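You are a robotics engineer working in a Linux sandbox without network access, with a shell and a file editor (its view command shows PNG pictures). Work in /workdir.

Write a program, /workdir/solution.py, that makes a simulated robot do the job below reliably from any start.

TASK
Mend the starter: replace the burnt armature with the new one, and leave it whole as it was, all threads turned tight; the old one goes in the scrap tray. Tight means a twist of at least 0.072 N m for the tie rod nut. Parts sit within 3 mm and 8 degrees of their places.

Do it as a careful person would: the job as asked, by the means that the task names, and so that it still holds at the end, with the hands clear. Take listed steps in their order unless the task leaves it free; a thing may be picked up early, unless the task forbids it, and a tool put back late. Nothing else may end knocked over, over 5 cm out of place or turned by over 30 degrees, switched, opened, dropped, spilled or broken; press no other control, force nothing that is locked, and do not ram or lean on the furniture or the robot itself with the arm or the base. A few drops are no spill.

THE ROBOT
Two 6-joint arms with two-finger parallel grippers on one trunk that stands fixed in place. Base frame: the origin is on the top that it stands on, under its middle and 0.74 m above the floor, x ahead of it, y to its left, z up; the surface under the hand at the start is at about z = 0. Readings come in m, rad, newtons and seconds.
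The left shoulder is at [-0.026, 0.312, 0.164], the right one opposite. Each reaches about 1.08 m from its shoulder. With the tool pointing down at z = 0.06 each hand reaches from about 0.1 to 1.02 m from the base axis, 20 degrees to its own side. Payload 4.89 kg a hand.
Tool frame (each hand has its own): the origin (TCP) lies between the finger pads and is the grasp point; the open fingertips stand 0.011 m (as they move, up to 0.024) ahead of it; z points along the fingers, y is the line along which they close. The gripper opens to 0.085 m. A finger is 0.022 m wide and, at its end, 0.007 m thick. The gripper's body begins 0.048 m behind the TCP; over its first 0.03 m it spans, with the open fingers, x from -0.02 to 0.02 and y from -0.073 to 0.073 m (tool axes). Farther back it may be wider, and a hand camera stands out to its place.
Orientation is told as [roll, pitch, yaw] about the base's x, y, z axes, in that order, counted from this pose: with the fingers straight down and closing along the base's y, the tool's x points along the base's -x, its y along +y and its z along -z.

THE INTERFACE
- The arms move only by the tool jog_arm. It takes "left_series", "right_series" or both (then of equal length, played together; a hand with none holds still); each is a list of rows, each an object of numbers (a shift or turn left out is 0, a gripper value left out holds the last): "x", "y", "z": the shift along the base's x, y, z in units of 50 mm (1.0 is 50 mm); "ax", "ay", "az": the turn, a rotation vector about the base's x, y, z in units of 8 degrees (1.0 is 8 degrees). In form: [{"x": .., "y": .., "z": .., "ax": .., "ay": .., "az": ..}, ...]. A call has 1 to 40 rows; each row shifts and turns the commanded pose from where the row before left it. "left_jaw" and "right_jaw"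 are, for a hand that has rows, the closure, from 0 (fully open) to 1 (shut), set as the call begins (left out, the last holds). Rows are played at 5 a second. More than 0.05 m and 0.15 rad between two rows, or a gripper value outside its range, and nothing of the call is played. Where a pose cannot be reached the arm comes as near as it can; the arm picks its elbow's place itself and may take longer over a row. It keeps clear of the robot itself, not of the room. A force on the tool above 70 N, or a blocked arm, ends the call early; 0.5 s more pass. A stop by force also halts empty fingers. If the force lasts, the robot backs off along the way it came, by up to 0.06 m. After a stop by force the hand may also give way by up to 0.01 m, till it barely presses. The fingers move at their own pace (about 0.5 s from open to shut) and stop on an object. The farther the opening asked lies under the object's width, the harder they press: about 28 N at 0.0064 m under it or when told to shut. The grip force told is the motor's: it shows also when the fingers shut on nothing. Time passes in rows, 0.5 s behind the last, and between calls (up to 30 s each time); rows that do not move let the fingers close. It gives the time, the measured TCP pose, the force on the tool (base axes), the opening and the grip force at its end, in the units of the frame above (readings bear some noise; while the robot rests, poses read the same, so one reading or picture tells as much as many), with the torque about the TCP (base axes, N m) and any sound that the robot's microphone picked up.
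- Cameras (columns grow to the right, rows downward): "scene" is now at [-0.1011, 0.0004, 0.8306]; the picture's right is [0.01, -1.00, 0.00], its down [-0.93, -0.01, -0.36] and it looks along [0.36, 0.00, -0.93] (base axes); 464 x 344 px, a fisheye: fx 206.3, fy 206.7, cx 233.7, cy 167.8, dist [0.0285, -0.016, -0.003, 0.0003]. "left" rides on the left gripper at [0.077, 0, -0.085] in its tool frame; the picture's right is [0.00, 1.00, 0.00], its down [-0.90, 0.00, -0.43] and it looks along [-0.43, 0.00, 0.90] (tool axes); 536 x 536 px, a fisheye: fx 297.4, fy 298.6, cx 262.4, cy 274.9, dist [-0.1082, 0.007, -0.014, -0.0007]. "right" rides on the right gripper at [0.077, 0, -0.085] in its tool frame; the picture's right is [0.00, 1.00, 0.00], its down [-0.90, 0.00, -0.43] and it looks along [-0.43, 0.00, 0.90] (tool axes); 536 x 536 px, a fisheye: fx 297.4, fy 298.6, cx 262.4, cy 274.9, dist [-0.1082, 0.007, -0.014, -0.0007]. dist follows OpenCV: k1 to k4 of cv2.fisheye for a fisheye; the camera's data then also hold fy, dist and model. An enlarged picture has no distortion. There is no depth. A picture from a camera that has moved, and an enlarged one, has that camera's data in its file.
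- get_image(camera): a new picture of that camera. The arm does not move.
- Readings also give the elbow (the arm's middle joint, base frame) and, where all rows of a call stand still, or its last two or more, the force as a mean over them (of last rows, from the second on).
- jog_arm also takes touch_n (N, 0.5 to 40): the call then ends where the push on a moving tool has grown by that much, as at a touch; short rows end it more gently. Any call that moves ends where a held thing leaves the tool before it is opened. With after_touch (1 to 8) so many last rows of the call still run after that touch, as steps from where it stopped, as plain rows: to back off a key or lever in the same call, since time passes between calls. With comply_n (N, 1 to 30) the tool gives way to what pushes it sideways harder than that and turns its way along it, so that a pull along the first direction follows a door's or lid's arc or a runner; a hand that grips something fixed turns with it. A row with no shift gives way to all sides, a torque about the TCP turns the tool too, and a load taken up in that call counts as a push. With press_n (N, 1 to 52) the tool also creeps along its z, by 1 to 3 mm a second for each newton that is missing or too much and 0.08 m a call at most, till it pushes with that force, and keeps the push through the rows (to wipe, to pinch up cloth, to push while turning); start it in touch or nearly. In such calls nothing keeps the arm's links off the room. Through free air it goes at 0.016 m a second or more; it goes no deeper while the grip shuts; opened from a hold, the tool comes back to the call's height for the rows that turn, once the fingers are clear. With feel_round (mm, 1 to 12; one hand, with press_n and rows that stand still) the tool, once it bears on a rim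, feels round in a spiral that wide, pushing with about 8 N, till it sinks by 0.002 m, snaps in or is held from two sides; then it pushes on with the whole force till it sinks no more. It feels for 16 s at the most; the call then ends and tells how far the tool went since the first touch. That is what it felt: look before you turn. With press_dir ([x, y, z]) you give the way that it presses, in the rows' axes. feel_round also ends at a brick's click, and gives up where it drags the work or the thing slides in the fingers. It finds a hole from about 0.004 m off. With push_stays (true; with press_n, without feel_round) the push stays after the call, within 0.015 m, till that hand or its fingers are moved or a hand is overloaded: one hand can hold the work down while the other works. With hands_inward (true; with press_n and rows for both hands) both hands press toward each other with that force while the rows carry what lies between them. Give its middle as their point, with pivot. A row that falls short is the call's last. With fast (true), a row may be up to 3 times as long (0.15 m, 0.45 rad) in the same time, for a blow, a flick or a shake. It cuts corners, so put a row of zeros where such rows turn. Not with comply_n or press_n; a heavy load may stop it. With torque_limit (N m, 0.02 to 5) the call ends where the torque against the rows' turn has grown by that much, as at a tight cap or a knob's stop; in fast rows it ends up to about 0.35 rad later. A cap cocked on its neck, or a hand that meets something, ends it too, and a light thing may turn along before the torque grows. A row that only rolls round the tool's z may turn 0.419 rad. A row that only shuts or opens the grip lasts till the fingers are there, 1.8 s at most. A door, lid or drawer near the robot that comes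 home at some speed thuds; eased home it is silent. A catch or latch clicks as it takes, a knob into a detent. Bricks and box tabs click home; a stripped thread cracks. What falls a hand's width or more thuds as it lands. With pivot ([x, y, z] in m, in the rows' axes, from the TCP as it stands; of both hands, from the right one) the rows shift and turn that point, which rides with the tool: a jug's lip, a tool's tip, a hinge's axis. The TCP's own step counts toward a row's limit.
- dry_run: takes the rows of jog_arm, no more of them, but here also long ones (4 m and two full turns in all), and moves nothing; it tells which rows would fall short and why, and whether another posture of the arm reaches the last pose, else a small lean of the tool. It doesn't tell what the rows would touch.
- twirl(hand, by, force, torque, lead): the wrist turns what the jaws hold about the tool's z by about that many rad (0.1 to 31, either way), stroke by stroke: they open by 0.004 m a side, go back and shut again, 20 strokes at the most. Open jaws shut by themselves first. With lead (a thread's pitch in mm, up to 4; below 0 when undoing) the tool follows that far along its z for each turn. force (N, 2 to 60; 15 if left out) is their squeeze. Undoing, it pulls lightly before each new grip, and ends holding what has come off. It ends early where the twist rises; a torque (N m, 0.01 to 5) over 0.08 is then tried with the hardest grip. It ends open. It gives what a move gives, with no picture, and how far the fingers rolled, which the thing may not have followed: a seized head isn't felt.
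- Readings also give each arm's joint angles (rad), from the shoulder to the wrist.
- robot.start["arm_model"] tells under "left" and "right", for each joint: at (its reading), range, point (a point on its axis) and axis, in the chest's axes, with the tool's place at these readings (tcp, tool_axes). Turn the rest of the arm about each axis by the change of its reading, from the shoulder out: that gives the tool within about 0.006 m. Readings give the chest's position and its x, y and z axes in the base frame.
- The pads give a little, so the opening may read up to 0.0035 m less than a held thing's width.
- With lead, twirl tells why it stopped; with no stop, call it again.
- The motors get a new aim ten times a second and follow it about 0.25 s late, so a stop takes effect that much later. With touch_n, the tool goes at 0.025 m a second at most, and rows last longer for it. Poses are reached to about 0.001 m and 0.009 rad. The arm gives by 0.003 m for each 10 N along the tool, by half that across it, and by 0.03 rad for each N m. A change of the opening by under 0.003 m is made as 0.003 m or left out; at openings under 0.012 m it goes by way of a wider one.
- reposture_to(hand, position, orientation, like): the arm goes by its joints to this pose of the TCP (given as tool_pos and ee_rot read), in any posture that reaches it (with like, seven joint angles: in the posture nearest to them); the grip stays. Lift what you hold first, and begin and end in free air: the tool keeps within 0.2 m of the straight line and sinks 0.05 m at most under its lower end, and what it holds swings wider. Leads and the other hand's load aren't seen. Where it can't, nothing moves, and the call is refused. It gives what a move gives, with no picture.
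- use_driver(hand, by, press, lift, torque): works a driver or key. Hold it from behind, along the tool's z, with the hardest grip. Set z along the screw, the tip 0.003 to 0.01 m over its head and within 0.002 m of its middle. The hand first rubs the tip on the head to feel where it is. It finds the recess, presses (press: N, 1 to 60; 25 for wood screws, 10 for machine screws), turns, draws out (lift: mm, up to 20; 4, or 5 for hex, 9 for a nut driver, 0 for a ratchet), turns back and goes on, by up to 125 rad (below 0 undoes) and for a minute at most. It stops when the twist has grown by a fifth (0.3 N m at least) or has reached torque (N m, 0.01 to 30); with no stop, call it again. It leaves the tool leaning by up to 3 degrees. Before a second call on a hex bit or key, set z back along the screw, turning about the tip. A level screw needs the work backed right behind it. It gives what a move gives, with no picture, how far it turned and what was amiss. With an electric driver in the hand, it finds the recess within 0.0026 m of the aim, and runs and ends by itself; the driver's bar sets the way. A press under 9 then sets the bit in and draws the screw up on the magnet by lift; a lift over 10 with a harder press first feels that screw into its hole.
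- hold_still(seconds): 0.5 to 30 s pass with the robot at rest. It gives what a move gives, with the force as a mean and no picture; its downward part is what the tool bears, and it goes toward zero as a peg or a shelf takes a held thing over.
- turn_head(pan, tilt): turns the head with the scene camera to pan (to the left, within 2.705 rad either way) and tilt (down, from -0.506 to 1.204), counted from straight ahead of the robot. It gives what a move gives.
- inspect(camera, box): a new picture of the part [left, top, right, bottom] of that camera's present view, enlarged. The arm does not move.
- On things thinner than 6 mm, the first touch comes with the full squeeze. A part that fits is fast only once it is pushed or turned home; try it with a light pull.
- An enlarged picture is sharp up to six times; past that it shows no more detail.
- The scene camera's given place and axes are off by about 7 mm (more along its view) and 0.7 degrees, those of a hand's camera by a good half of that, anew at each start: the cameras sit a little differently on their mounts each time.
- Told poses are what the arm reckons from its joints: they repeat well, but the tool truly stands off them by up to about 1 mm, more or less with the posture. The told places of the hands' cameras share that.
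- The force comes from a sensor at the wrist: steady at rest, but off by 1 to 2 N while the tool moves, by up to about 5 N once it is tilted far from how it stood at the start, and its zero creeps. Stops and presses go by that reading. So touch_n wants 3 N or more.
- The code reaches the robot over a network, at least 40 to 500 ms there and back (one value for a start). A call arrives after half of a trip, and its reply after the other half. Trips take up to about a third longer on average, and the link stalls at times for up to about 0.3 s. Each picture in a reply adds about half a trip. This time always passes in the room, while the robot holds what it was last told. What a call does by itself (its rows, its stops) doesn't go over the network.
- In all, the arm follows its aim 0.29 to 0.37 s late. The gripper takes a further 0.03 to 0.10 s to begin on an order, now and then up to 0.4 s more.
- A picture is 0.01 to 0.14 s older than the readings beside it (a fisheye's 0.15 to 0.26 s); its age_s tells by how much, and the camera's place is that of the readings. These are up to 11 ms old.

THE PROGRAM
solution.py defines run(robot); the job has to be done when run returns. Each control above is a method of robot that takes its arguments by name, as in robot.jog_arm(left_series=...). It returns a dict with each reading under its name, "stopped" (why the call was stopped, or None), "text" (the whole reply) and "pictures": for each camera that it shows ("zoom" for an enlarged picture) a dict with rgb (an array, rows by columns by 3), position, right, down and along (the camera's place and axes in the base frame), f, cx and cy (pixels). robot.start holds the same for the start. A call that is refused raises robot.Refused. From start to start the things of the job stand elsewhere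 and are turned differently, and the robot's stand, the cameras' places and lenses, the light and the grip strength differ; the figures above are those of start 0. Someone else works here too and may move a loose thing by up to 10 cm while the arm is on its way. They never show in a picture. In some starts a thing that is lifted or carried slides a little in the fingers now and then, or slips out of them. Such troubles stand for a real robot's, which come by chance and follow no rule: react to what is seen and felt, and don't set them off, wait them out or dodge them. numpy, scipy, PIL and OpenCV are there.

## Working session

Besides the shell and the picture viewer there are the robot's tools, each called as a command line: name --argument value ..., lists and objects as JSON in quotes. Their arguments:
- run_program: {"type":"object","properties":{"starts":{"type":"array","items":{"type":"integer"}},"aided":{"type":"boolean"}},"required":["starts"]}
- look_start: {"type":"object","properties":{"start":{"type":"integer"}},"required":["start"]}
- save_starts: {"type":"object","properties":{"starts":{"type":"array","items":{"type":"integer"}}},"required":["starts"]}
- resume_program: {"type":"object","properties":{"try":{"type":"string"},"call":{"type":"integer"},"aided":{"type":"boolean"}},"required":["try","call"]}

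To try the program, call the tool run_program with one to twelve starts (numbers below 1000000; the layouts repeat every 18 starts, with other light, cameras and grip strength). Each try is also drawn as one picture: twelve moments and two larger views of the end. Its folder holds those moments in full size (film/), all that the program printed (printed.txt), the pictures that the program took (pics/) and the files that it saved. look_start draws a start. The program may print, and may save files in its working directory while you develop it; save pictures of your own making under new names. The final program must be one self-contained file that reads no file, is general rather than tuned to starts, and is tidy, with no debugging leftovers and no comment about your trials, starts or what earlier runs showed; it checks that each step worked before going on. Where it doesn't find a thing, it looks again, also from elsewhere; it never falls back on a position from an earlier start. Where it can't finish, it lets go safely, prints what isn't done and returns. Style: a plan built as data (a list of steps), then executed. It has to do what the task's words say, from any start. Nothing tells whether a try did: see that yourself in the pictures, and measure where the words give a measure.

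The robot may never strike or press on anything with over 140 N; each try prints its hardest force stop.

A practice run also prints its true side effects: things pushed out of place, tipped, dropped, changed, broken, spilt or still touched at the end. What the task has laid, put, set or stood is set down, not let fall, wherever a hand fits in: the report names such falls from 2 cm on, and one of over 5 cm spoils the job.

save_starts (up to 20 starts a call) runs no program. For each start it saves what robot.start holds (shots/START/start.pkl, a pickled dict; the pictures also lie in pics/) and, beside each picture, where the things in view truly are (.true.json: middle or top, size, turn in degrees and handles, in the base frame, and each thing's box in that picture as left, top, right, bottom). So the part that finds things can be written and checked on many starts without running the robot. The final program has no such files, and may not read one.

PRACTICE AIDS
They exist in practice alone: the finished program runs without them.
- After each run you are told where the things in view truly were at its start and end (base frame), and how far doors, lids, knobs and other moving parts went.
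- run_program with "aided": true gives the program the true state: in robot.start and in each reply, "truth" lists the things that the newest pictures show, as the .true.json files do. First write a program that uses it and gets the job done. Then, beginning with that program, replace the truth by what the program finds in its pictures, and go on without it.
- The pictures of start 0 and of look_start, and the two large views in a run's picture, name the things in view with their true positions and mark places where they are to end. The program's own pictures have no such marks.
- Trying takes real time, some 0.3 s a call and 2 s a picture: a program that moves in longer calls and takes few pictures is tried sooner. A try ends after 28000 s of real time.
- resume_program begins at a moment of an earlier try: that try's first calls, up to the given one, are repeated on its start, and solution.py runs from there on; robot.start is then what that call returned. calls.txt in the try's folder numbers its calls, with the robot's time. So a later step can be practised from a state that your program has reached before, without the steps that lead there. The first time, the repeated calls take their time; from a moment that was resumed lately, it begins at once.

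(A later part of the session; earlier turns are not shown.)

run_program --starts '[108,109,110,112,113,114,116,118,119,121,123,124]' --aided false

```text
start 108: the program ran to its end; ended at 1691 s after 669 calls; force stops 0; side effects: none; picture: runs/030_start108/film.png
truly, at the start (base frame, m): new armature middle [0.255, -0.289, 0.054], turned 7.0 degrees; brush plate middle [0.355, -0.235, 0.099], turned -90.0 degrees; end cover middle [0.355, -0.235, 0.118], turned -90.0 degrees; tie rod nut middle [0.355, -0.196, 0.134], turned -90.0 degrees; tie rod nut middle [0.355, -0.274, 0.134], turned -90.0 degrees; scrap top [0.384, -0.428, 0.004], turned -91.0 degrees; armature stand middle [0.44, -0.04, 0.015], turned -90.0 degrees; thrust collar middle [0.46, 0.115, 0.022], turned -90.0 degrees; black gear middle [0.377, 0.135, 0.019], turned -90.0 degrees; scrap tray middle [0.384, -0.428, 0.02], turned -91.0 degrees; starter case middle [0.355, -0.235, 0.071], turned -90.0 degrees; shaft nut middle [0.28, 0.145, 0.018], turned -90.0 degrees; thrust collar middle [0.46, 0.177, 0.022], turned -90.0 degrees; small splined gear middle [0.37, 0.23, 0.019], turned -90.0 degrees; bronze bush middle [0.455, 0.238, 0.02], turned -90.0 degrees; seal sleeve middle [0.28, 0.225, 0.017], turned -90.0 degrees
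truly, at the end (base frame, m): new armature middle [0.355, -0.234, 0.067], turned -60.0 degrees; brush plate middle [0.355, -0.235, 0.099], turned -91.0 degrees; end cover middle [0.354, -0.234, 0.118], turned -91.0 degrees; tie rod nut middle [0.355, -0.195, 0.134], turned 17.0 degrees; tie rod nut middle [0.354, -0.273, 0.134], turned 106.0 degrees; burnt armature middle [0.39, -0.418, 0.024], turned -15.0 degrees; scrap top [0.384, -0.429, 0.004], turned -91.0 degrees; black gear middle [0.377, 0.135, 0.019], turned -90.0 degrees; shaft nut middle [0.28, 0.145, 0.018], turned -90.0 degrees; small splined gear middle [0.37, 0.23, 0.019], turned -90.0 degrees; thrust collar middle [0.46, 0.177, 0.022], turned -90.0 degrees; thrust collar middle [0.46, 0.115, 0.022], turned -90.0 degrees; seal sleeve middle [0.28, 0.225, 0.017], turned -90.0 degrees; bronze bush middle [0.455, 0.238, 0.02], turned -90.0 degrees; gearbox mainshaft middle [0.365, 0.35, 0.104], turned -90.0 degrees; armature stand middle [0.44, -0.04, 0.015], turned -90.0 degrees
The first nut is tight at 0.163 N m.
The second nut is tight at 0.178 N m.
The starter is mended and the burnt armature is in the scrap tray.

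start 109: the program ran to its end; ended at 1644 s after 670 calls; force stops 0; side effects: none; picture: runs/030_start109/film.png
truly, at the start (base frame, m): new armature middle [0.468, -0.044, 0.054], turned -158.0 degrees; brush plate middle [0.305, -0.285, 0.099], turned -90.0 degrees; end cover middle [0.305, -0.285, 0.118], turned -90.0 degrees; tie rod nut middle [0.305, -0.246, 0.134], turned -90.0 degrees; tie rod nut middle [0.305, -0.324, 0.134], turned -90.0 degrees; scrap top [0.367, -0.467, 0.004], turned -98.0 degrees; starter motor leaflet middle [0.585, -0.309, 0.133], turned -89.0 degrees; starter case middle [0.305, -0.285, 0.071], turned -90.0 degrees; armature stand middle [0.39, -0.09, 0.015], turned -90.0 degrees; scrap tray middle [0.367, -0.467, 0.02], turned -98.0 degrees; thrust collar middle [0.41, 0.065, 0.022], turned -90.0 degrees; thrust collar middle [0.41, 0.127, 0.022], turned -90.0 degrees; black gear middle [0.327, 0.085, 0.019], turned -90.0 degrees
truly, at the end (base frame, m): new armature middle [0.304, -0.285, 0.067], turned 157.0 degrees; brush plate middle [0.304, -0.284, 0.099], turned -92.0 degrees; end cover middle [0.304, -0.284, 0.118], turned -91.0 degrees; tie rod nut middle [0.305, -0.246, 0.134], turned -135.0 degrees; tie rod nut middle [0.304, -0.323, 0.134], turned -116.0 degrees; burnt armature middle [0.362, -0.453, 0.023], turned 164.0 degrees; scrap top [0.367, -0.467, 0.004], turned -98.0 degrees; small splined gear middle [0.32, 0.18, 0.019], turned -90.0 degrees; thrust collar middle [0.41, 0.127, 0.022], turned -90.0 degrees; bronze bush middle [0.405, 0.188, 0.02], turned -90.0 degrees; black gear middle [0.327, 0.085, 0.019], turned -90.0 degrees; gearbox mainshaft middle [0.316,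 0.297, 0.104], turned -94.0 degrees; thrust collar middle [0.41, 0.065, 0.022], turned -90.0 degrees; seal sleeve middle [0.23, 0.175, 0.017], turned -90.0 degrees; shaft nut middle [0.23, 0.095, 0.018], turned -90.0 degrees; mainshaft leaflet middle [0.609, 0.3, 0.133], turned -90.0 degrees
fit: the new armature has slipped
The first nut is tight at 0.100 N m.
The second nut is tight at 0.103 N m.
The starter is mended and the burnt armature is in the scrap tray.

start 110: the program ran to its end; ended at 1857 s after 720 calls; force stops 0; side effects: none; picture: runs/030_start110/film.png
truly, at the start (base frame, m): new armature middle [0.477, -0.193, 0.054], turned 134.0 degrees; brush plate middle [0.355, -0.235, 0.099], turned -90.0 degrees; end cover middle [0.355, -0.235, 0.118], turned -90.0 degrees; tie rod nut middle [0.355, -0.196, 0.134], turned -90.0 degrees; tie rod nut middle [0.355, -0.274, 0.134], turned -90.0 degrees; scrap top [0.412, -0.407, 0.004], turned -84.0 degrees; starter motor leaflet middle [0.63, -0.181, 0.133], turned -92.0 degrees; scrap tray middle [0.412, -0.407, 0.02], turned -84.0 degrees; starter case middle [0.355, -0.235, 0.071], turned -90.0 degrees; armature stand middle [0.44, -0.04, 0.015], turned -90.0 degrees; thrust collar middle [0.46, 0.115, 0.022], turned -90.0 degrees; thrust collar middle [0.46, 0.177, 0.022], turned -90.0 degrees; black gear middle [0.377, 0.135, 0.019], turned -90.0 degrees; bronze bush middle [0.455, 0.238, 0.02], turned -90.0 degrees; small splined gear middle [0.37, 0.23, 0.019], turned -90.0 degrees
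truly, at the end (base frame, m): new armature middle [0.354, -0.234, 0.067], turned 86.0 degrees; brush plate middle [0.354, -0.233, 0.099], turned -92.0 degrees; end cover middle [0.354, -0.234, 0.118], turned -92.0 degrees; tie rod nut middle [0.355, -0.195, 0.134], turned 157.0 degrees; tie rod nut middle [0.353, -0.273, 0.134], turned -115.0 degrees; burnt armature middle [0.415, -0.395, 0.024], turned -7.0 degrees; scrap top [0.412, -0.407, 0.004], turned -84.0 degrees; black gear middle [0.377, 0.135, 0.019], turned -90.0 degrees; shaft nut middle [0.28, 0.145, 0.018], turned -90.0 degrees; small splined gear middle [0.37, 0.23, 0.019], turned -90.0 degrees; thrust collar middle [0.46, 0.177, 0.022], turned -90.0 degrees; thrust collar middle [0.46, 0.115, 0.022], turned -90.0 degrees; seal sleeve middle [0.28, 0.225, 0.017], turned -90.0 degrees; bronze bush middle [0.455, 0.238, 0.02], turned -90.0 degrees; gearbox mainshaft middle [0.365, 0.35, 0.104], turned -90.0 degrees; armature stand middle [0.44, -0.04, 0.015], turned -90.0 degrees
fit: the new armature has slipped
The first nut is tight at 0.107 N m.
The second nut is tight at 0.135 N m.
The starter is mended and the burnt armature is in the scrap tray.

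start 112: the program ran to its end; ended at 1880 s after 762 calls; force stops 0; side effects: none; picture: runs/030_start112/film.png
truly, at the start (base frame, m): new armature middle [0.323, -0.213, 0.06], turned -139.0 degrees; brush plate middle [0.255, -0.385, 0.099], turned -90.0 degrees; end cover middle [0.255, -0.385, 0.118], turned -90.0 degrees; tie rod nut middle [0.255, -0.346, 0.134], turned -90.0 degrees; tie rod nut middle [0.255, -0.424, 0.134], turned -90.0 degrees; scrap top [0.278, -0.573, 0.004], turned -79.0 degrees; thrust collar middle [0.36, -0.035, 0.022], turned -90.0 degrees; thrust collar middle [0.36, 0.027, 0.022], turned -90.0 degrees; black gear middle [0.277, -0.015, 0.019], turned -90.0 degrees; bronze bush middle [0.355, 0.088, 0.02], turned -90.0 degrees; small splined gear middle [0.27, 0.08, 0.019], turned -90.0 degrees; armature stand middle [0.338, -0.215, 0.015], turned -85.0 degrees; shaft nut middle [0.18, -0.005, 0.018], turned -90.0 degrees; starter motor leaflet middle [0.524, -0.307, 0.133], turned -92.0 degrees; seal sleeve middle [0.18, 0.075, 0.017], turned -90.0 degrees; mainshaft leaflet middle [0.559, 0.2, 0.133], turned -90.0 degrees
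truly, at the end (base frame, m): new armature middle [0.255, -0.386, 0.067], turned -161.0 degrees; brush plate middle [0.255, -0.386, 0.099], turned -90.0 degrees; end cover middle [0.255, -0.385, 0.118], turned -90.0 degrees; tie rod nut middle [0.255, -0.346, 0.134], turned 133.0 degrees; tie rod nut middle [0.255, -0.424, 0.134], turned -92.0 degrees; burnt armature middle [0.275, -0.558, 0.023], turned 154.0 degrees; scrap top [0.278, -0.573, 0.004], turned -79.0 degrees; gearbox mainshaft middle [0.265, 0.2, 0.104], turned -90.0 degrees; mainshaft leaflet middle [0.559, 0.2, 0.133], turned -90.0 degrees; bronze bush middle [0.355, 0.088, 0.02], turned -90.0 degrees; small splined gear middle [0.27, 0.08, 0.019], turned -90.0 degrees; thrust collar middle [0.36, 0.027, 0.022], turned -90.0 degrees; double sliding gear middle [0.27, 0.32, 0.029], turned -90.0 degrees; thrust collar middle [0.36, -0.035, 0.022], turned -90.0 degrees; black gear middle [0.277, -0.015, 0.019], turned -90.0 degrees; seal sleeve middle [0.18, 0.075, 0.017], turned -90.0 degrees
The first nut is tight at 0.125 N m.
The second nut is tight at 0.133 N m.
The starter is mended and the burnt armature is in the scrap tray.

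start 113: the program ran to its end; ended at 1901 s after 1194 calls; force stops 0; side effects: none; picture: runs/030_start113/film.png
truly, at the start (base frame, m): new armature middle [0.464, -0.311, 0.054], turned 141.0 degrees; brush plate middle [0.355, -0.385, 0.099], turned -90.0 degrees; end cover middle [0.355, -0.385, 0.118], turned -90.0 degrees; tie rod nut middle [0.355, -0.346, 0.134], turned -90.0 degrees; tie rod nut middle [0.355, -0.424, 0.134], turned -90.0 degrees; scrap top [0.35, -0.57, 0.004], turned -93.0 degrees; black gear middle [0.377, -0.015, 0.019], turned -90.0 degrees; thrust collar middle [0.46, -0.035, 0.022], turned -90.0 degrees; thrust collar middle [0.46, 0.027, 0.022], turned -90.0 degrees; shaft nut middle [0.28, -0.005, 0.018], turned -90.0 degrees; scrap tray middle [0.35, -0.57, 0.02], turned -93.0 degrees; small splined gear middle [0.37, 0.08, 0.019], turned -90.0 degrees; bronze bush middle [0.455, 0.088, 0.02], turned -90.0 degrees; armature stand middle [0.44, -0.19, 0.015], turned -90.0 degrees; seal sleeve middle [0.28, 0.075, 0.017], turned -90.0 degrees; starter motor leaflet middle [0.628, -0.448, 0.133], turned -94.0 degrees
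truly, at the end (base frame, m): new armature middle [0.354, -0.385, 0.067], turned 52.0 degrees; brush plate middle [0.355, -0.384, 0.099], turned -90.0 degrees; end cover middle [0.352, -0.385, 0.133], turned -86.0 degrees; tie rod nut middle [0.324, -0.286, 0.006], turned 90.0 degrees; tie rod nut middle [0.325, -0.239, 0.006], turned 159.0 degrees; burnt armature middle [0.342, -0.563, 0.023], turned -161.0 degrees; scrap top [0.35, -0.572, 0.004], turned -93.0 degrees; gearbox mainshaft middle [0.365, 0.2, 0.104], turned -90.0 degrees; small splined gear middle [0.37, 0.08, 0.019], turned -90.0 degrees; seal sleeve middle [0.28, 0.075, 0.017], turned -90.0 degrees; bronze bush middle [0.455, 0.088, 0.02], turned -90.0 degrees; double sliding gear middle [0.37, 0.32, 0.029], turned -90.0 degrees; thrust collar middle [0.46, 0.027, 0.022], turned -90.0 degrees; black gear middle [0.377, -0.015, 0.019], turned -90.0 degrees; shaft nut middle [0.28, -0.005, 0.018], turned -90.0 degrees; thrust collar middle [0.46, -0.035, 0.022], turned -90.0 degrees
scrap: the burnt armature does not lie down
fit: the right arm was stopped: stopped in row 2 (right hand): the held thing left the tool; the commanded pose is now the measured one
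fit: the starter is not to be seen
fit: the starter is not to be seen
fit: the starter is not to be seen
fit: the starter is not to be seen
fit: the starter is not to be seen
fit: the starter is not to be seen
fit: the starter is not to be seen
fit: the starter is not to be seen
fit: the starter is not to be seen
fit: the starter is not to be seen
fit: the starter is not to be seen
Not done: fit end cover; run_down first nut; run_down second nut; tighten first nut; tighten second nut; withdraw

start 114: the program ran to its end; ended at 1689 s after 685 calls; force stops 0; side effects: none; picture: runs/030_start114/film.png
truly, at the start (base frame, m): new armature middle [0.276, -0.114, 0.054], turned 113.0 degrees; brush plate middle [0.355, -0.235, 0.099], turned -90.0 degrees; end cover middle [0.355, -0.235, 0.118], turned -90.0 degrees; tie rod nut middle [0.355, -0.196, 0.134], turned -90.0 degrees; tie rod nut middle [0.355, -0.274, 0.134], turned -90.0 degrees; scrap top [0.381, -0.407, 0.004], turned -94.0 degrees; armature stand middle [0.44, -0.04, 0.015], turned -90.0 degrees; thrust collar middle [0.46, 0.115, 0.022], turned -90.0 degrees; starter motor leaflet middle [0.641, -0.157, 0.133], turned -85.0 degrees; black gear middle [0.377, 0.135, 0.019], turned -90.0 degrees; thrust collar middle [0.46, 0.177, 0.022], turned -90.0 degrees; bronze bush middle [0.455, 0.238, 0.02], turned -90.0 degrees; shaft nut middle [0.28, 0.145, 0.018], turned -90.0 degrees; starter case middle [0.355, -0.235, 0.071], turned -90.0 degrees; small splined gear middle [0.37, 0.23, 0.019], turned -90.0 degrees; scrap tray middle [0.381, -0.407, 0.02], turned -94.0 degrees
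truly, at the end (base frame, m): new armature middle [0.354, -0.234, 0.067], turned 67.0 degrees; brush plate middle [0.355, -0.235, 0.099], turned -91.0 degrees; end cover middle [0.354, -0.234, 0.118], turned -91.0 degrees; tie rod nut middle [0.355, -0.195, 0.134], turned 90.0 degrees; tie rod nut middle [0.354, -0.273, 0.134], turned -123.0 degrees; burnt armature middle [0.385, -0.396, 0.024], turned -18.0 degrees; scrap top [0.379, -0.409, 0.004], turned -94.0 degrees; black gear middle [0.377, 0.135, 0.019], turned -90.0 degrees; shaft nut middle [0.28, 0.145, 0.018], turned -90.0 degrees; small splined gear middle [0.37, 0.23, 0.019], turned -90.0 degrees; thrust collar middle [0.46, 0.177, 0.022], turned -90.0 degrees; thrust collar middle [0.46, 0.115, 0.022], turned -90.0 degrees; seal sleeve middle [0.28, 0.225, 0.017], turned -90.0 degrees; bronze bush middle [0.455, 0.238, 0.02], turned -90.0 degrees; gearbox mainshaft middle [0.365, 0.35, 0.104], turned -90.0 degrees; armature stand middle [0.44, -0.04, 0.015], turned -90.0 degrees
The first nut is tight at 0.210 N m.
The second nut is tight at 0.160 N m.
The starter is mended and the burnt armature is in the scrap tray.

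start 116: the program ran to its end; ended at 1536 s after 696 calls; force stops 0; side effects: none; picture: runs/030_start116/film.png
truly, at the start (base frame, m): new armature middle [0.335, -0.145, 0.02], turned 87.0 degrees; brush plate middle [0.355, -0.285, 0.099], turned -90.0 degrees; end cover middle [0.355, -0.285, 0.118], turned -90.0 degrees; tie rod nut middle [0.355, -0.246, 0.134], turned -90.0 degrees; tie rod nut middle [0.355, -0.324, 0.134], turned -90.0 degrees; scrap top [0.373, -0.483, 0.004], turned -90.0 degrees; scrap tray middle [0.373, -0.483, 0.02], turned -90.0 degrees; starter motor leaflet middle [0.629, -0.219, 0.133], turned -90.0 degrees; armature stand middle [0.432, -0.07, 0.015], turned -83.0 degrees; thrust collar middle [0.46, 0.065, 0.022], turned -90.0 degrees; starter case middle [0.355, -0.285, 0.071], turned -90.0 degrees; black gear middle [0.377, 0.085, 0.019], turned -90.0 degrees; thrust collar middle [0.46, 0.127, 0.022], turned -90.0 degrees; bronze bush middle [0.455, 0.188, 0.02], turned -90.0 degrees; shaft nut middle [0.28, 0.095, 0.018], turned -90.0 degrees; small splined gear middle [0.37, 0.18, 0.019], turned -90.0 degrees
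truly, at the end (base frame, m): new armature middle [0.354, -0.286, 0.067], turned 52.0 degrees; brush plate middle [0.354, -0.285, 0.099], turned -91.0 degrees; end cover middle [0.354, -0.285, 0.118], turned -92.0 degrees; tie rod nut middle [0.355, -0.246, 0.134], turned 152.0 degrees; tie rod nut middle [0.353, -0.324, 0.134], turned -122.0 degrees; burnt armature middle [0.37, -0.474, 0.024], turned 30.0 degrees; scrap top [0.374, -0.485, 0.004], turned -90.0 degrees; small splined gear middle [0.37, 0.18, 0.019], turned -90.0 degrees; black gear middle [0.377, 0.085, 0.019], turned -90.0 degrees; seal sleeve middle [0.28, 0.175, 0.017], turned -90.0 degrees; gearbox mainshaft middle [0.365, 0.3, 0.104], turned -90.0 degrees; shaft nut middle [0.28, 0.095, 0.018], turned -90.0 degrees; thrust collar middle [0.46, 0.127, 0.022], turned -90.0 degrees; bronze bush middle [0.455, 0.188, 0.02], turned -90.0 degrees; thrust collar middle [0.46, 0.065, 0.022], turned -90.0 degrees
The first nut is tight at 0.185 N m.
The second nut is tight at 0.282 N m.
The starter is mended and the burnt armature is in the scrap tray.

start 118: the program ran to its end; ended at 2284 s after 986 calls; force stops 0; side effects: none; picture: runs/030_start118/film.png
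truly, at the start (base frame, m): new armature middle [0.278, -0.266, 0.054], turned 175.0 degrees; brush plate middle [0.255, -0.385, 0.099], turned -90.0 degrees; end cover middle [0.255, -0.385, 0.118], turned -90.0 degrees; tie rod nut middle [0.255, -0.346, 0.134], turned -90.0 degrees; tie rod nut middle [0.255, -0.424, 0.134], turned -90.0 degrees; scrap top [0.307, -0.565, 0.004], turned -101.0 degrees; starter motor leaflet middle [0.554, -0.338, 0.133], turned -95.0 degrees; mainshaft leaflet middle [0.559, 0.2, 0.133], turned -90.0 degrees; thrust collar middle [0.36, -0.035, 0.022], turned -90.0 degrees; thrust collar middle [0.36, 0.027, 0.022], turned -90.0 degrees; starter case middle [0.255, -0.385, 0.071], turned -90.0 degrees; scrap tray middle [0.307, -0.565, 0.02], turned -101.0 degrees; bronze bush middle [0.355, 0.088, 0.02], turned -90.0 degrees; armature stand middle [0.34, -0.19, 0.015], turned -90.0 degrees; black gear middle [0.277, -0.015, 0.019], turned -90.0 degrees; small splined gear middle [0.27, 0.08, 0.019], turned -90.0 degrees
truly, at the end (base frame, m): new armature middle [0.255, -0.385, 0.067], turned -117.0 degrees; brush plate middle [0.255, -0.386, 0.099], turned -89.0 degrees; end cover middle [0.255, -0.385, 0.118], turned -91.0 degrees; tie rod nut middle [0.255, -0.424, 0.134], turned -150.0 degrees; burnt armature middle [0.306, -0.55, 0.023], turned 147.0 degrees; scrap top [0.307, -0.566, 0.004], turned -101.0 degrees; gearbox mainshaft middle [0.265, 0.2, 0.104], turned -90.0 degrees; mainshaft leaflet middle [0.559, 0.2, 0.133], turned -90.0 degrees; bronze bush middle [0.355, 0.088, 0.02], turned -90.0 degrees; small splined gear middle [0.27, 0.08, 0.019], turned -90.0 degrees; thrust collar middle [0.36, 0.027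, 0.022], turned -90.0 degrees; double sliding gear middle [0.27, 0.32, 0.029], turned -90.0 degrees; thrust collar middle [0.36, -0.035, 0.022], turned -90.0 degrees; black gear middle [0.277, -0.015, 0.019], turned -90.0 degrees; seal sleeve middle [0.18, 0.075, 0.017], turned -90.0 degrees; shaft nut middle [0.18, -0.005, 0.018], turned -90.0 degrees
remove: the right arm has no room to take the second nut
remove: the right arm has no room to take the end cover
remove: the right arm has no room to take the brush plate
scrap: the right arm has no room to take the burnt armature
fit: the right arm has no room to put the brush plate on
run_down: the right arm has no room to put the second nut on
The first nut is tight at 0.208 N m.
tighten: the right arm has no room to take the second nut
The second nut is tight at 0.265 N m.
The starter is mended and the burnt armature is in the scrap tray.

start 119: the program ran to its end; ended at 1649 s after 668 calls; force stops 0; side effects: none; picture: runs/030_start119/film.png
truly, at the start (base frame, m): new armature middle [0.173, -0.151, 0.054], turned -172.0 degrees; brush plate middle [0.255, -0.385, 0.099], turned -90.0 degrees; end cover middle [0.255, -0.385, 0.118], turned -90.0 degrees; tie rod nut middle [0.255, -0.346, 0.134], turned -90.0 degrees; tie rod nut middle [0.255, -0.424, 0.134], turned -90.0 degrees; scrap top [0.294, -0.564, 0.004], turned -75.0 degrees; starter motor leaflet middle [0.544, -0.383, 0.133], turned -86.0 degrees; thrust collar middle [0.36, -0.035, 0.022], turned -90.0 degrees; thrust collar middle [0.36, 0.027, 0.022], turned -90.0 degrees; starter case middle [0.255, -0.385, 0.071], turned -90.0 degrees; black gear middle [0.277, -0.015, 0.019], turned -90.0 degrees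; bronze bush middle [0.355, 0.088, 0.02], turned -90.0 degrees; scrap tray middle [0.294, -0.564, 0.02], turned -75.0 degrees; small splined gear middle [0.27, 0.08, 0.019], turned -90.0 degrees; mainshaft leaflet middle [0.559, 0.2, 0.133], turned -90.0 degrees; armature stand middle [0.34, -0.19, 0.015], turned -90.0 degrees
truly, at the end (base frame, m): new armature middle [0.256, -0.384, 0.067], turned 166.0 degrees; brush plate middle [0.255, -0.385, 0.099], turned -91.0 degrees; end cover middle [0.255, -0.384, 0.118], turned -91.0 degrees; tie rod nut middle [0.255, -0.346, 0.134], turned -91.0 degrees; tie rod nut middle [0.255, -0.424, 0.134], turned -172.0 degrees; burnt armature middle [0.303, -0.549, 0.023], turned -171.0 degrees; scrap top [0.294, -0.565, 0.004], turned -75.0 degrees; gearbox mainshaft middle [0.265, 0.2, 0.104], turned -90.0 degrees; mainshaft leaflet middle [0.559, 0.2, 0.133], turned -90.0 degrees; bronze bush middle [0.355, 0.088, 0.02], turned -90.0 degrees; small splined gear middle [0.27, 0.08, 0.019], turned -90.0 degrees; thrust collar middle [0.36, 0.027, 0.022], turned -90.0 degrees; double sliding gear middle [0.27, 0.32, 0.029], turned -90.0 degrees; thrust collar middle [0.36, -0.035, 0.022], turned -90.0 degrees; black gear middle [0.277, -0.015, 0.019], turned -90.0 degrees; seal sleeve middle [0.18, 0.075, 0.017], turned -90.0 degrees
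The first nut is tight at 0.153 N m.
The second nut is tight at 0.125 N m.
The starter is mended and the burnt armature is in the scrap tray.

start 121: the program ran to its end; ended at 1634 s after 716 calls; force stops 0; side effects: none; picture: runs/030_start121/film.png
truly, at the start (base frame, m): new armature middle [0.352, -0.102, 0.054], turned -136.0 degrees; brush plate middle [0.355, -0.235, 0.099], turned -90.0 degrees; end cover middle [0.355, -0.235, 0.118], turned -90.0 degrees; tie rod nut middle [0.355, -0.196, 0.134], turned -90.0 degrees; tie rod nut middle [0.355, -0.274, 0.134], turned -90.0 degrees; scrap top [0.434, -0.422, 0.004], turned -83.0 degrees; armature stand middle [0.44, -0.04, 0.015], turned -90.0 degrees; thrust collar middle [0.46, 0.115, 0.022], turned -90.0 degrees; starter case middle [0.355, -0.235, 0.071], turned -90.0 degrees; black gear middle [0.377, 0.135, 0.019], turned -90.0 degrees; starter motor leaflet middle [0.623, -0.275, 0.133], turned -90.0 degrees; scrap tray middle [0.434, -0.422, 0.02], turned -83.0 degrees; thrust collar middle [0.46, 0.177, 0.022], turned -90.0 degrees; shaft nut middle [0.28, 0.145, 0.018], turned -90.0 degrees; bronze bush middle [0.455, 0.238, 0.02], turned -90.0 degrees; small splined gear middle [0.37, 0.23, 0.019], turned -90.0 degrees
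truly, at the end (base frame, m): new armature middle [0.355, -0.234, 0.067], turned 179.0 degrees; brush plate middle [0.355, -0.234, 0.099], turned -90.0 degrees; end cover middle [0.355, -0.234, 0.118], turned -91.0 degrees; tie rod nut middle [0.355, -0.195, 0.134], turned 71.0 degrees; tie rod nut middle [0.355, -0.273, 0.134], turned -47.0 degrees; burnt armature middle [0.427, -0.409, 0.023], turned 179.0 degrees; scrap top [0.434, -0.423, 0.004], turned -83.0 degrees; black gear middle [0.377, 0.135, 0.019], turned -90.0 degrees; shaft nut middle [0.28, 0.145, 0.018], turned -90.0 degrees; small splined gear middle [0.37, 0.23, 0.019], turned -90.0 degrees; thrust collar middle [0.46, 0.177, 0.022], turned -90.0 degrees; thrust collar middle [0.46, 0.115, 0.022], turned -90.0 degrees; seal sleeve middle [0.28, 0.225, 0.017], turned -90.0 degrees; bronze bush middle [0.455, 0.238, 0.02], turned -90.0 degrees; gearbox mainshaft middle [0.365, 0.35, 0.104], turned -90.0 degrees; armature stand middle [0.44, -0.04, 0.015], turned -90.0 degrees
The first nut is tight at 0.163 N m.
The second nut is tight at 0.175 N m.
The starter is mended and the burnt armature is in the scrap tray.

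start 123: the program ran to its end; ended at 1846 s after 691 calls; force stops 0; side effects: none; picture: runs/030_start123/film.png
truly, at the start (base frame, m): new armature middle [0.395, -0.418, 0.054], turned 117.0 degrees; brush plate middle [0.255, -0.385, 0.099], turned -90.0 degrees; end cover middle [0.255, -0.385, 0.118], turned -90.0 degrees; tie rod nut middle [0.255, -0.346, 0.134], turned -90.0 degrees; tie rod nut middle [0.255, -0.424, 0.134], turned -90.0 degrees; scrap top [0.305, -0.555, 0.004], turned -84.0 degrees; scrap tray middle [0.305, -0.555, 0.02], turned -84.0 degrees; starter motor leaflet middle [0.547, -0.397, 0.133], turned -92.0 degrees; starter case middle [0.255, -0.385, 0.071], turned -90.0 degrees; thrust collar middle [0.36, -0.035, 0.022], turned -90.0 degrees; thrust collar middle [0.36, 0.027, 0.022], turned -90.0 degrees; armature stand middle [0.34, -0.19, 0.015], turned -90.0 degrees; black gear middle [0.277, -0.015, 0.019], turned -90.0 degrees; bronze bush middle [0.355, 0.088, 0.02], turned -90.0 degrees; mainshaft leaflet middle [0.559, 0.2, 0.133], turned -90.0 degrees; small splined gear middle [0.27, 0.08, 0.019], turned -90.0 degrees
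truly, at the end (base frame, m): new armature middle [0.254, -0.385, 0.067], turned 93.0 degrees; brush plate middle [0.254, -0.385, 0.099], turned -91.0 degrees; end cover middle [0.254, -0.385, 0.118], turned -91.0 degrees; tie rod nut middle [0.255, -0.346, 0.134], turned 59.0 degrees; tie rod nut middle [0.254, -0.424, 0.134], turned -92.0 degrees; burnt armature middle [0.314, -0.544, 0.023], turned -179.0 degrees; scrap top [0.305, -0.556, 0.004], turned -84.0 degrees; gearbox mainshaft middle [0.265, 0.2, 0.104], turned -90.0 degrees; mainshaft leaflet middle [0.559, 0.2, 0.133], turned -90.0 degrees; bronze bush middle [0.355, 0.088, 0.02], turned -90.0 degrees; small splined gear middle [0.27, 0.08, 0.019], turned -90.0 degrees; thrust collar middle [0.36, 0.027, 0.022], turned -90.0 degrees; double sliding gear middle [0.27, 0.32, 0.029], turned -90.0 degrees; thrust collar middle [0.36, -0.035, 0.022], turned -90.0 degrees; black gear middle [0.277, -0.015, 0.019], turned -90.0 degrees; seal sleeve middle [0.18, 0.075, 0.017], turned -90.0 degrees
The first nut is tight at 0.215 N m.
The second nut is tight at 0.250 N m.
The starter is mended and the burnt armature is in the scrap tray.

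start 124: the program ran to its end; ended at 1046 s after 522 calls; force stops 0; side effects: sm burnt was dropped, not set down; picture: runs/030_start124/film.png
truly, at the start (base frame, m): new armature middle [0.307, -0.309, 0.054], turned -8.0 degrees; brush plate middle [0.305, -0.435, 0.099], turned -90.0 degrees; end cover middle [0.305, -0.435, 0.118], turned -90.0 degrees; tie rod nut middle [0.305, -0.396, 0.134], turned -90.0 degrees; tie rod nut middle [0.305, -0.474, 0.134], turned -90.0 degrees; scrap top [0.318, -0.61, 0.004], turned -98.0 degrees; thrust collar middle [0.41, -0.023, 0.022], turned -90.0 degrees; thrust collar middle [0.41, -0.085, 0.022], turned -90.0 degrees; bronze bush middle [0.405, 0.038, 0.02], turned -90.0 degrees; mainshaft leaflet middle [0.609, 0.15, 0.133], turned -90.0 degrees; black gear middle [0.327, -0.065, 0.019], turned -90.0 degrees; scrap tray middle [0.318, -0.61, 0.02], turned -98.0 degrees; small splined gear middle [0.32, 0.03, 0.019], turned -90.0 degrees; gearbox mainshaft middle [0.315, 0.15, 0.104], turned -90.0 degrees; armature stand middle [0.39, -0.24, 0.015], turned -90.0 degrees
truly, at the end (base frame, m): new armature middle [0.307, -0.309, 0.054], turned -8.0 degrees; brush plate middle [0.109, -0.153, 0.006], turned 140.0 degrees; end cover middle [0.205, -0.19, 0.014], turned 33.0 degrees; tie rod nut middle [0.325, -0.177, 0.006], turned -159.0 degrees; tie rod nut middle [0.277, -0.178, 0.006], turned -97.0 degrees; burnt armature middle [0.282, -0.646, 0.023], turned -39.0 degrees; scrap top [0.317, -0.624, 0.004], turned -96.0 degrees; gearbox mainshaft middle [0.315, 0.15, 0.104], turned -90.0 degrees; double sliding gear middle [0.32, 0.27, 0.029], turned -90.0 degrees;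 bronze bush middle [0.405, 0.038, 0.02], turned -90.0 degrees; small splined gear middle [0.32, 0.03, 0.019], turned -90.0 degrees; mainshaft leaflet middle [0.609, 0.15, 0.133], turned -90.0 degrees; thrust collar middle [0.41, -0.023, 0.022], turned -90.0 degrees; seal sleeve middle [0.23, 0.025, 0.017], turned -90.0 degrees; black gear middle [0.327, -0.065, 0.019], turned -90.0 degrees; large golden gear middle [0.327, 0.365, 0.019], turned -90.0 degrees
scrap: the right arm was stopped: stopped in row 14 (right hand): the held thing left the tool; the commanded pose is now the measured one
scrap: the fingers met something on their way to the burnt armature
scrap: the fingers met something on their way to the burnt armature
scrap: the fingers met something on their way to the burnt armature
scrap: the fingers met something on their way to the burnt armature
scrap: the fingers met something on their way to the burnt armature
scrap: the fingers met something on their way to the burnt armature
scrap: the fingers met something on their way to the burnt armature
scrap: the fingers met something on their way to the burnt armature
scrap: the fingers met something on their way to the burnt armature
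scrap: the fingers met something on their way to the burnt armature
scrap: the fingers met something on their way to the burnt armature
Not done: scrap burnt armature; fit new armature; fit brush plate; fit end cover; run_down first nut; run_down second nut; tighten first nut; tighten second nut; withdraw
```

```bash
cd /workdir; ls; ls -d */ | head -50; ls runs 2>/dev/null | tail -5; wc -l src/*.py
```

```text
build.sh
dev
pics
runs
shots
solution.py
src
src_v16
src_v17
src_v18
src_v19
src_v20
src_v21
src_v22
start0
dev/
pics/
runs/
shots/
src/
src_v16/
src_v17/
src_v18/
src_v19/
src_v20/
src_v21/
src_v22/
start0/
030_start119
030_start121
030_start123
030_start124
tmp
   96 src/a_geom.py
  251 src/b_shapes.py
  185 src/c_view.py
  161 src/d_arm.py
  323 src/e_job.py
  361 src/f_steps.py
  193 src/g_plan.py
   73 src/z_debug.py
 1643 total
```

```bash
cd /workdir; cat src/g_plan.py
```

```text
# ---------------------------------------------------------------- the job

FIRM = 0.12         # N m; the twist that the nuts are given, well over the 0.072 asked for
TIGHT = 0.085       # N m; the least that will do where the hexagon begins to prise the jaws apart


class Job(Hands):
    """The steps. Each starts from whatever state things are in, so it can be tried again."""

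    def survey(self):
        """Find the things and the bounds of the bench, and bring out the arm that suits the starter's place."""
        self.use(None)
        for arm in self.arms:
            for stop in arm.way_to_rest:
                arm.go(stop)
        view = self.overview()
        self.starter.pose = frame(yaw=QUARTER)
        if not self.spot(view, self.starter):
            raise Trouble('the starter is not to be seen')
        hidden = [thing for thing in (self.tray, *self.parts_in('loose')) if not self.spot(view, thing)]
        for thing in hidden:
            thing.pose, thing.lost = self.starter.pose, True
        wood = largest(view.ground('wood'))
        self.wall = GROUND[wood][:, 1].min() + 0.015
        self.wood = wood & (GROUND[..., 1] > self.wall + 0.18)      # nearer the wall the hand has no room
        pale = view.ground('pale') & np.all(GROUND > (self.starter.pose[0, 3], self.wall + 0.025), -1)
        patches, _ = label(pale)
        pale &= np.bincount(patches.ravel())[patches] > 300
        self.leaflets = np.array([GROUND[column.argmax(), k] for k, column in enumerate(pale.T)
                                  if column.any() and k % 3 == 0]).reshape(-1, 2)
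        work = [self.starter.pose @ shift(x, 0, z) for x, z in ((ROD, 0.15), (-ROD, 0.15), (ROD, 0.19), (-ROD, 0.19),
                                                                (0, 0.118), (0, 0.27))]
        gaps = [[[self.gap(arm, pose @ frame(yaw=turn), self.posts(), pose[:3, 3]) for turn in (0, HALF)]
                 for pose in work] for arm in self.arms]
        self.worker = self.arms[np.max(gaps, 2).min(1, initial=0.015).argmax()]
        self.use(self.worker)
        for thing in hidden:
            self.find(thing)

    def locate(self, part):
        """Find a loose part; a nut may turn out to be on its rod after all."""
        if part.place == 'loose':
            self.settle(part)
            if part.threaded and apart(part.pose, self.starter.pose @ part.seat) < 0.003:
                part.place = 'starter'

    def remove(self, part):
        """Take a part off the starter and put it on the bench."""
        self.locate(part)
        if part.place == 'starter' or apart(part.pose, self.starter.pose) < self.starter.radius:
            self.set_aside(part)
            self.find(part)

    def scrap(self, part):
        """Lay a part in the scrap tray, and see that it is there."""
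        if part.place != 'tray':
            self.find(self.tray)
            self.take(part)
            self.lay_in_tray()
        view = self.find(self.tray)
        inside = np.all(abs((GROUND - self.tray.pose[:2, 3]) @ self.tray.pose[:2, :2]) < (0.064, 0.049), -1)
        if np.sum(inside & ~view.ground('red', TRAY_FLOOR + part.radius)) * CELL ** 2 < 2 * part.radius ** 2:
            part.place, part.lost = 'loose', True
            raise Trouble(f'the {part.name} is not in the tray')

    def fit(self, part):
        """Put a part on its seat in the starter; a flat one has to show there straight."""
        self.locate(part)
        if part.place != 'starter':
            if part.tilt:
                self.stand_up(part)
            self.find(self.starter)
            self.take(part)
            if part.tilt:
                raise Trouble(f'the {part.name} has fallen over')
            self.insert()
        if part.flat:
            view = self.find(self.starter)
            seat = self.starter.pose @ part.seat
            part.pose, score = self.match(view, part, seat, 0.006, turn=QUARTER / 2)
            if score < SURE or apart(part.pose, seat) > 0.0025 or abs(wrap(yaw_of(part.pose) - yaw_of(seat))) > 0.1:
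                part.place = 'loose'
                raise Trouble(f'the {part.name} is off its seat')

    def run_down(self, nut):
        """Screw a nut down its rod until it bears on the cover."""
        self.fit(nut)
        stopped = None
        for _ in range(7):
            self.sight(nut)
            if stopped and nut.pose[2, 3] < nut.seat[2, 3] + 0.002:
                return
            self.straddle(nut)
            stopped = self.arm.do('twirl', hand=self.arm.side, by=31, force=15, torque=0.1, lead=1.0)
        self.take(nut)
        raise Trouble(f'the {nut.name} does not go down its thread')

    def tighten(self, nut):
        """Turn a nut on with the hardest grip until the wrist feels that it is tight."""
        arm = self.arm
        for _ in range(4):
            self.sight(nut)
            self.straddle(nut)
            slack, twist, tight = arm.twist(), 0.0, False
            arm.jaws(0)
            start = arm.pose
            for turn in np.arange(0.1, 1.05, 0.1):
                if tight or not arm.holding:
                    break
                arm.go(start @ frame(yaw=-turn))
                twist = max(twist, arm.twist() - slack)
                tight = twist >= (TIGHT if arm.read('grip_width') > nut.width + 0.0006 else FIRM)
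            arm.jaws(nut.width + nut.play)
            if tight:
                print(f'The {nut.name} is tight at {twist:.3f} N m.')
                return
        raise Trouble(f'the {nut.name} does not get tight')

    def withdraw(self):
        """Take the hand clear."""
        self.use(None)

    def recover(self):
        """Get the hand up out of the work and empty: note a part that has left the jaws, or put it down."""
        arm, part = self.arm, self.held
        arm.do('hold_still', seconds=1)
        if part and not arm.holding:
            self.leave('loose')
            part.lost = True
        if not self.held:
            arm.jaws(arm.read('grip_width') + 0.01)
        arm.move(arm.at_height(arm.pose[2, 3] + 0.015), stride=0.005)
        arm.go(self.above(arm.pose), stride=0.01)
        if self.held and self.has(part):
            with suppress(Cramped):
                self.set_aside(part)
        self.put_back()

    def carry_out(self, step, parts):
        """Do one step, trying again after trouble; whether it is done."""
        trouble = None
        for arm in self.arms:
            arm.dead_ends = []
        for _ in range(12):
            try:
                if not trouble:
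                    self.use(self.worker)
                elif self.arm:
                    self.recover()
                    self.use(self.other(self.arm) if isinstance(trouble, Cramped) else self.arm)
                getattr(self, step)(*parts)
                return True
            except (Trouble, self.robot.Refused) as error:
                trouble = error
                print(f'{step}: {error}')
        return False

    def give_up(self):
        """Put down what is held and take the hand clear."""
        for action in self.recover, self.put_back, self.withdraw:
            with suppress(Trouble, self.robot.Refused):
                if self.arm:
                    action()


PLAN = [
    ('survey',),
    ('remove', 'first nut'),
    ('remove', 'second nut'),
    ('remove', 'end cover'),
    ('remove', 'brush plate'),
    ('scrap', 'burnt armature'),
    ('fit', 'new armature'),
    ('fit', 'brush plate'),
    ('fit', 'end cover'),
    ('run_down', 'first nut'),
    ('run_down', 'second nut'),
    ('tighten', 'first nut'),
    ('tighten', 'second nut'),
    ('withdraw',),
]


def run(robot):
    job = Job(robot)
    for number, (step, *names) in enumerate(PLAN):
        if not job.carry_out(step, [job.parts[name] for name in names]):
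            job.give_up()
            print('Not done:', '; '.join(' '.join(rest) for rest in PLAN[number:]))
            return
    print('The starter is mended and the burnt armature is in the scrap tray.')
```

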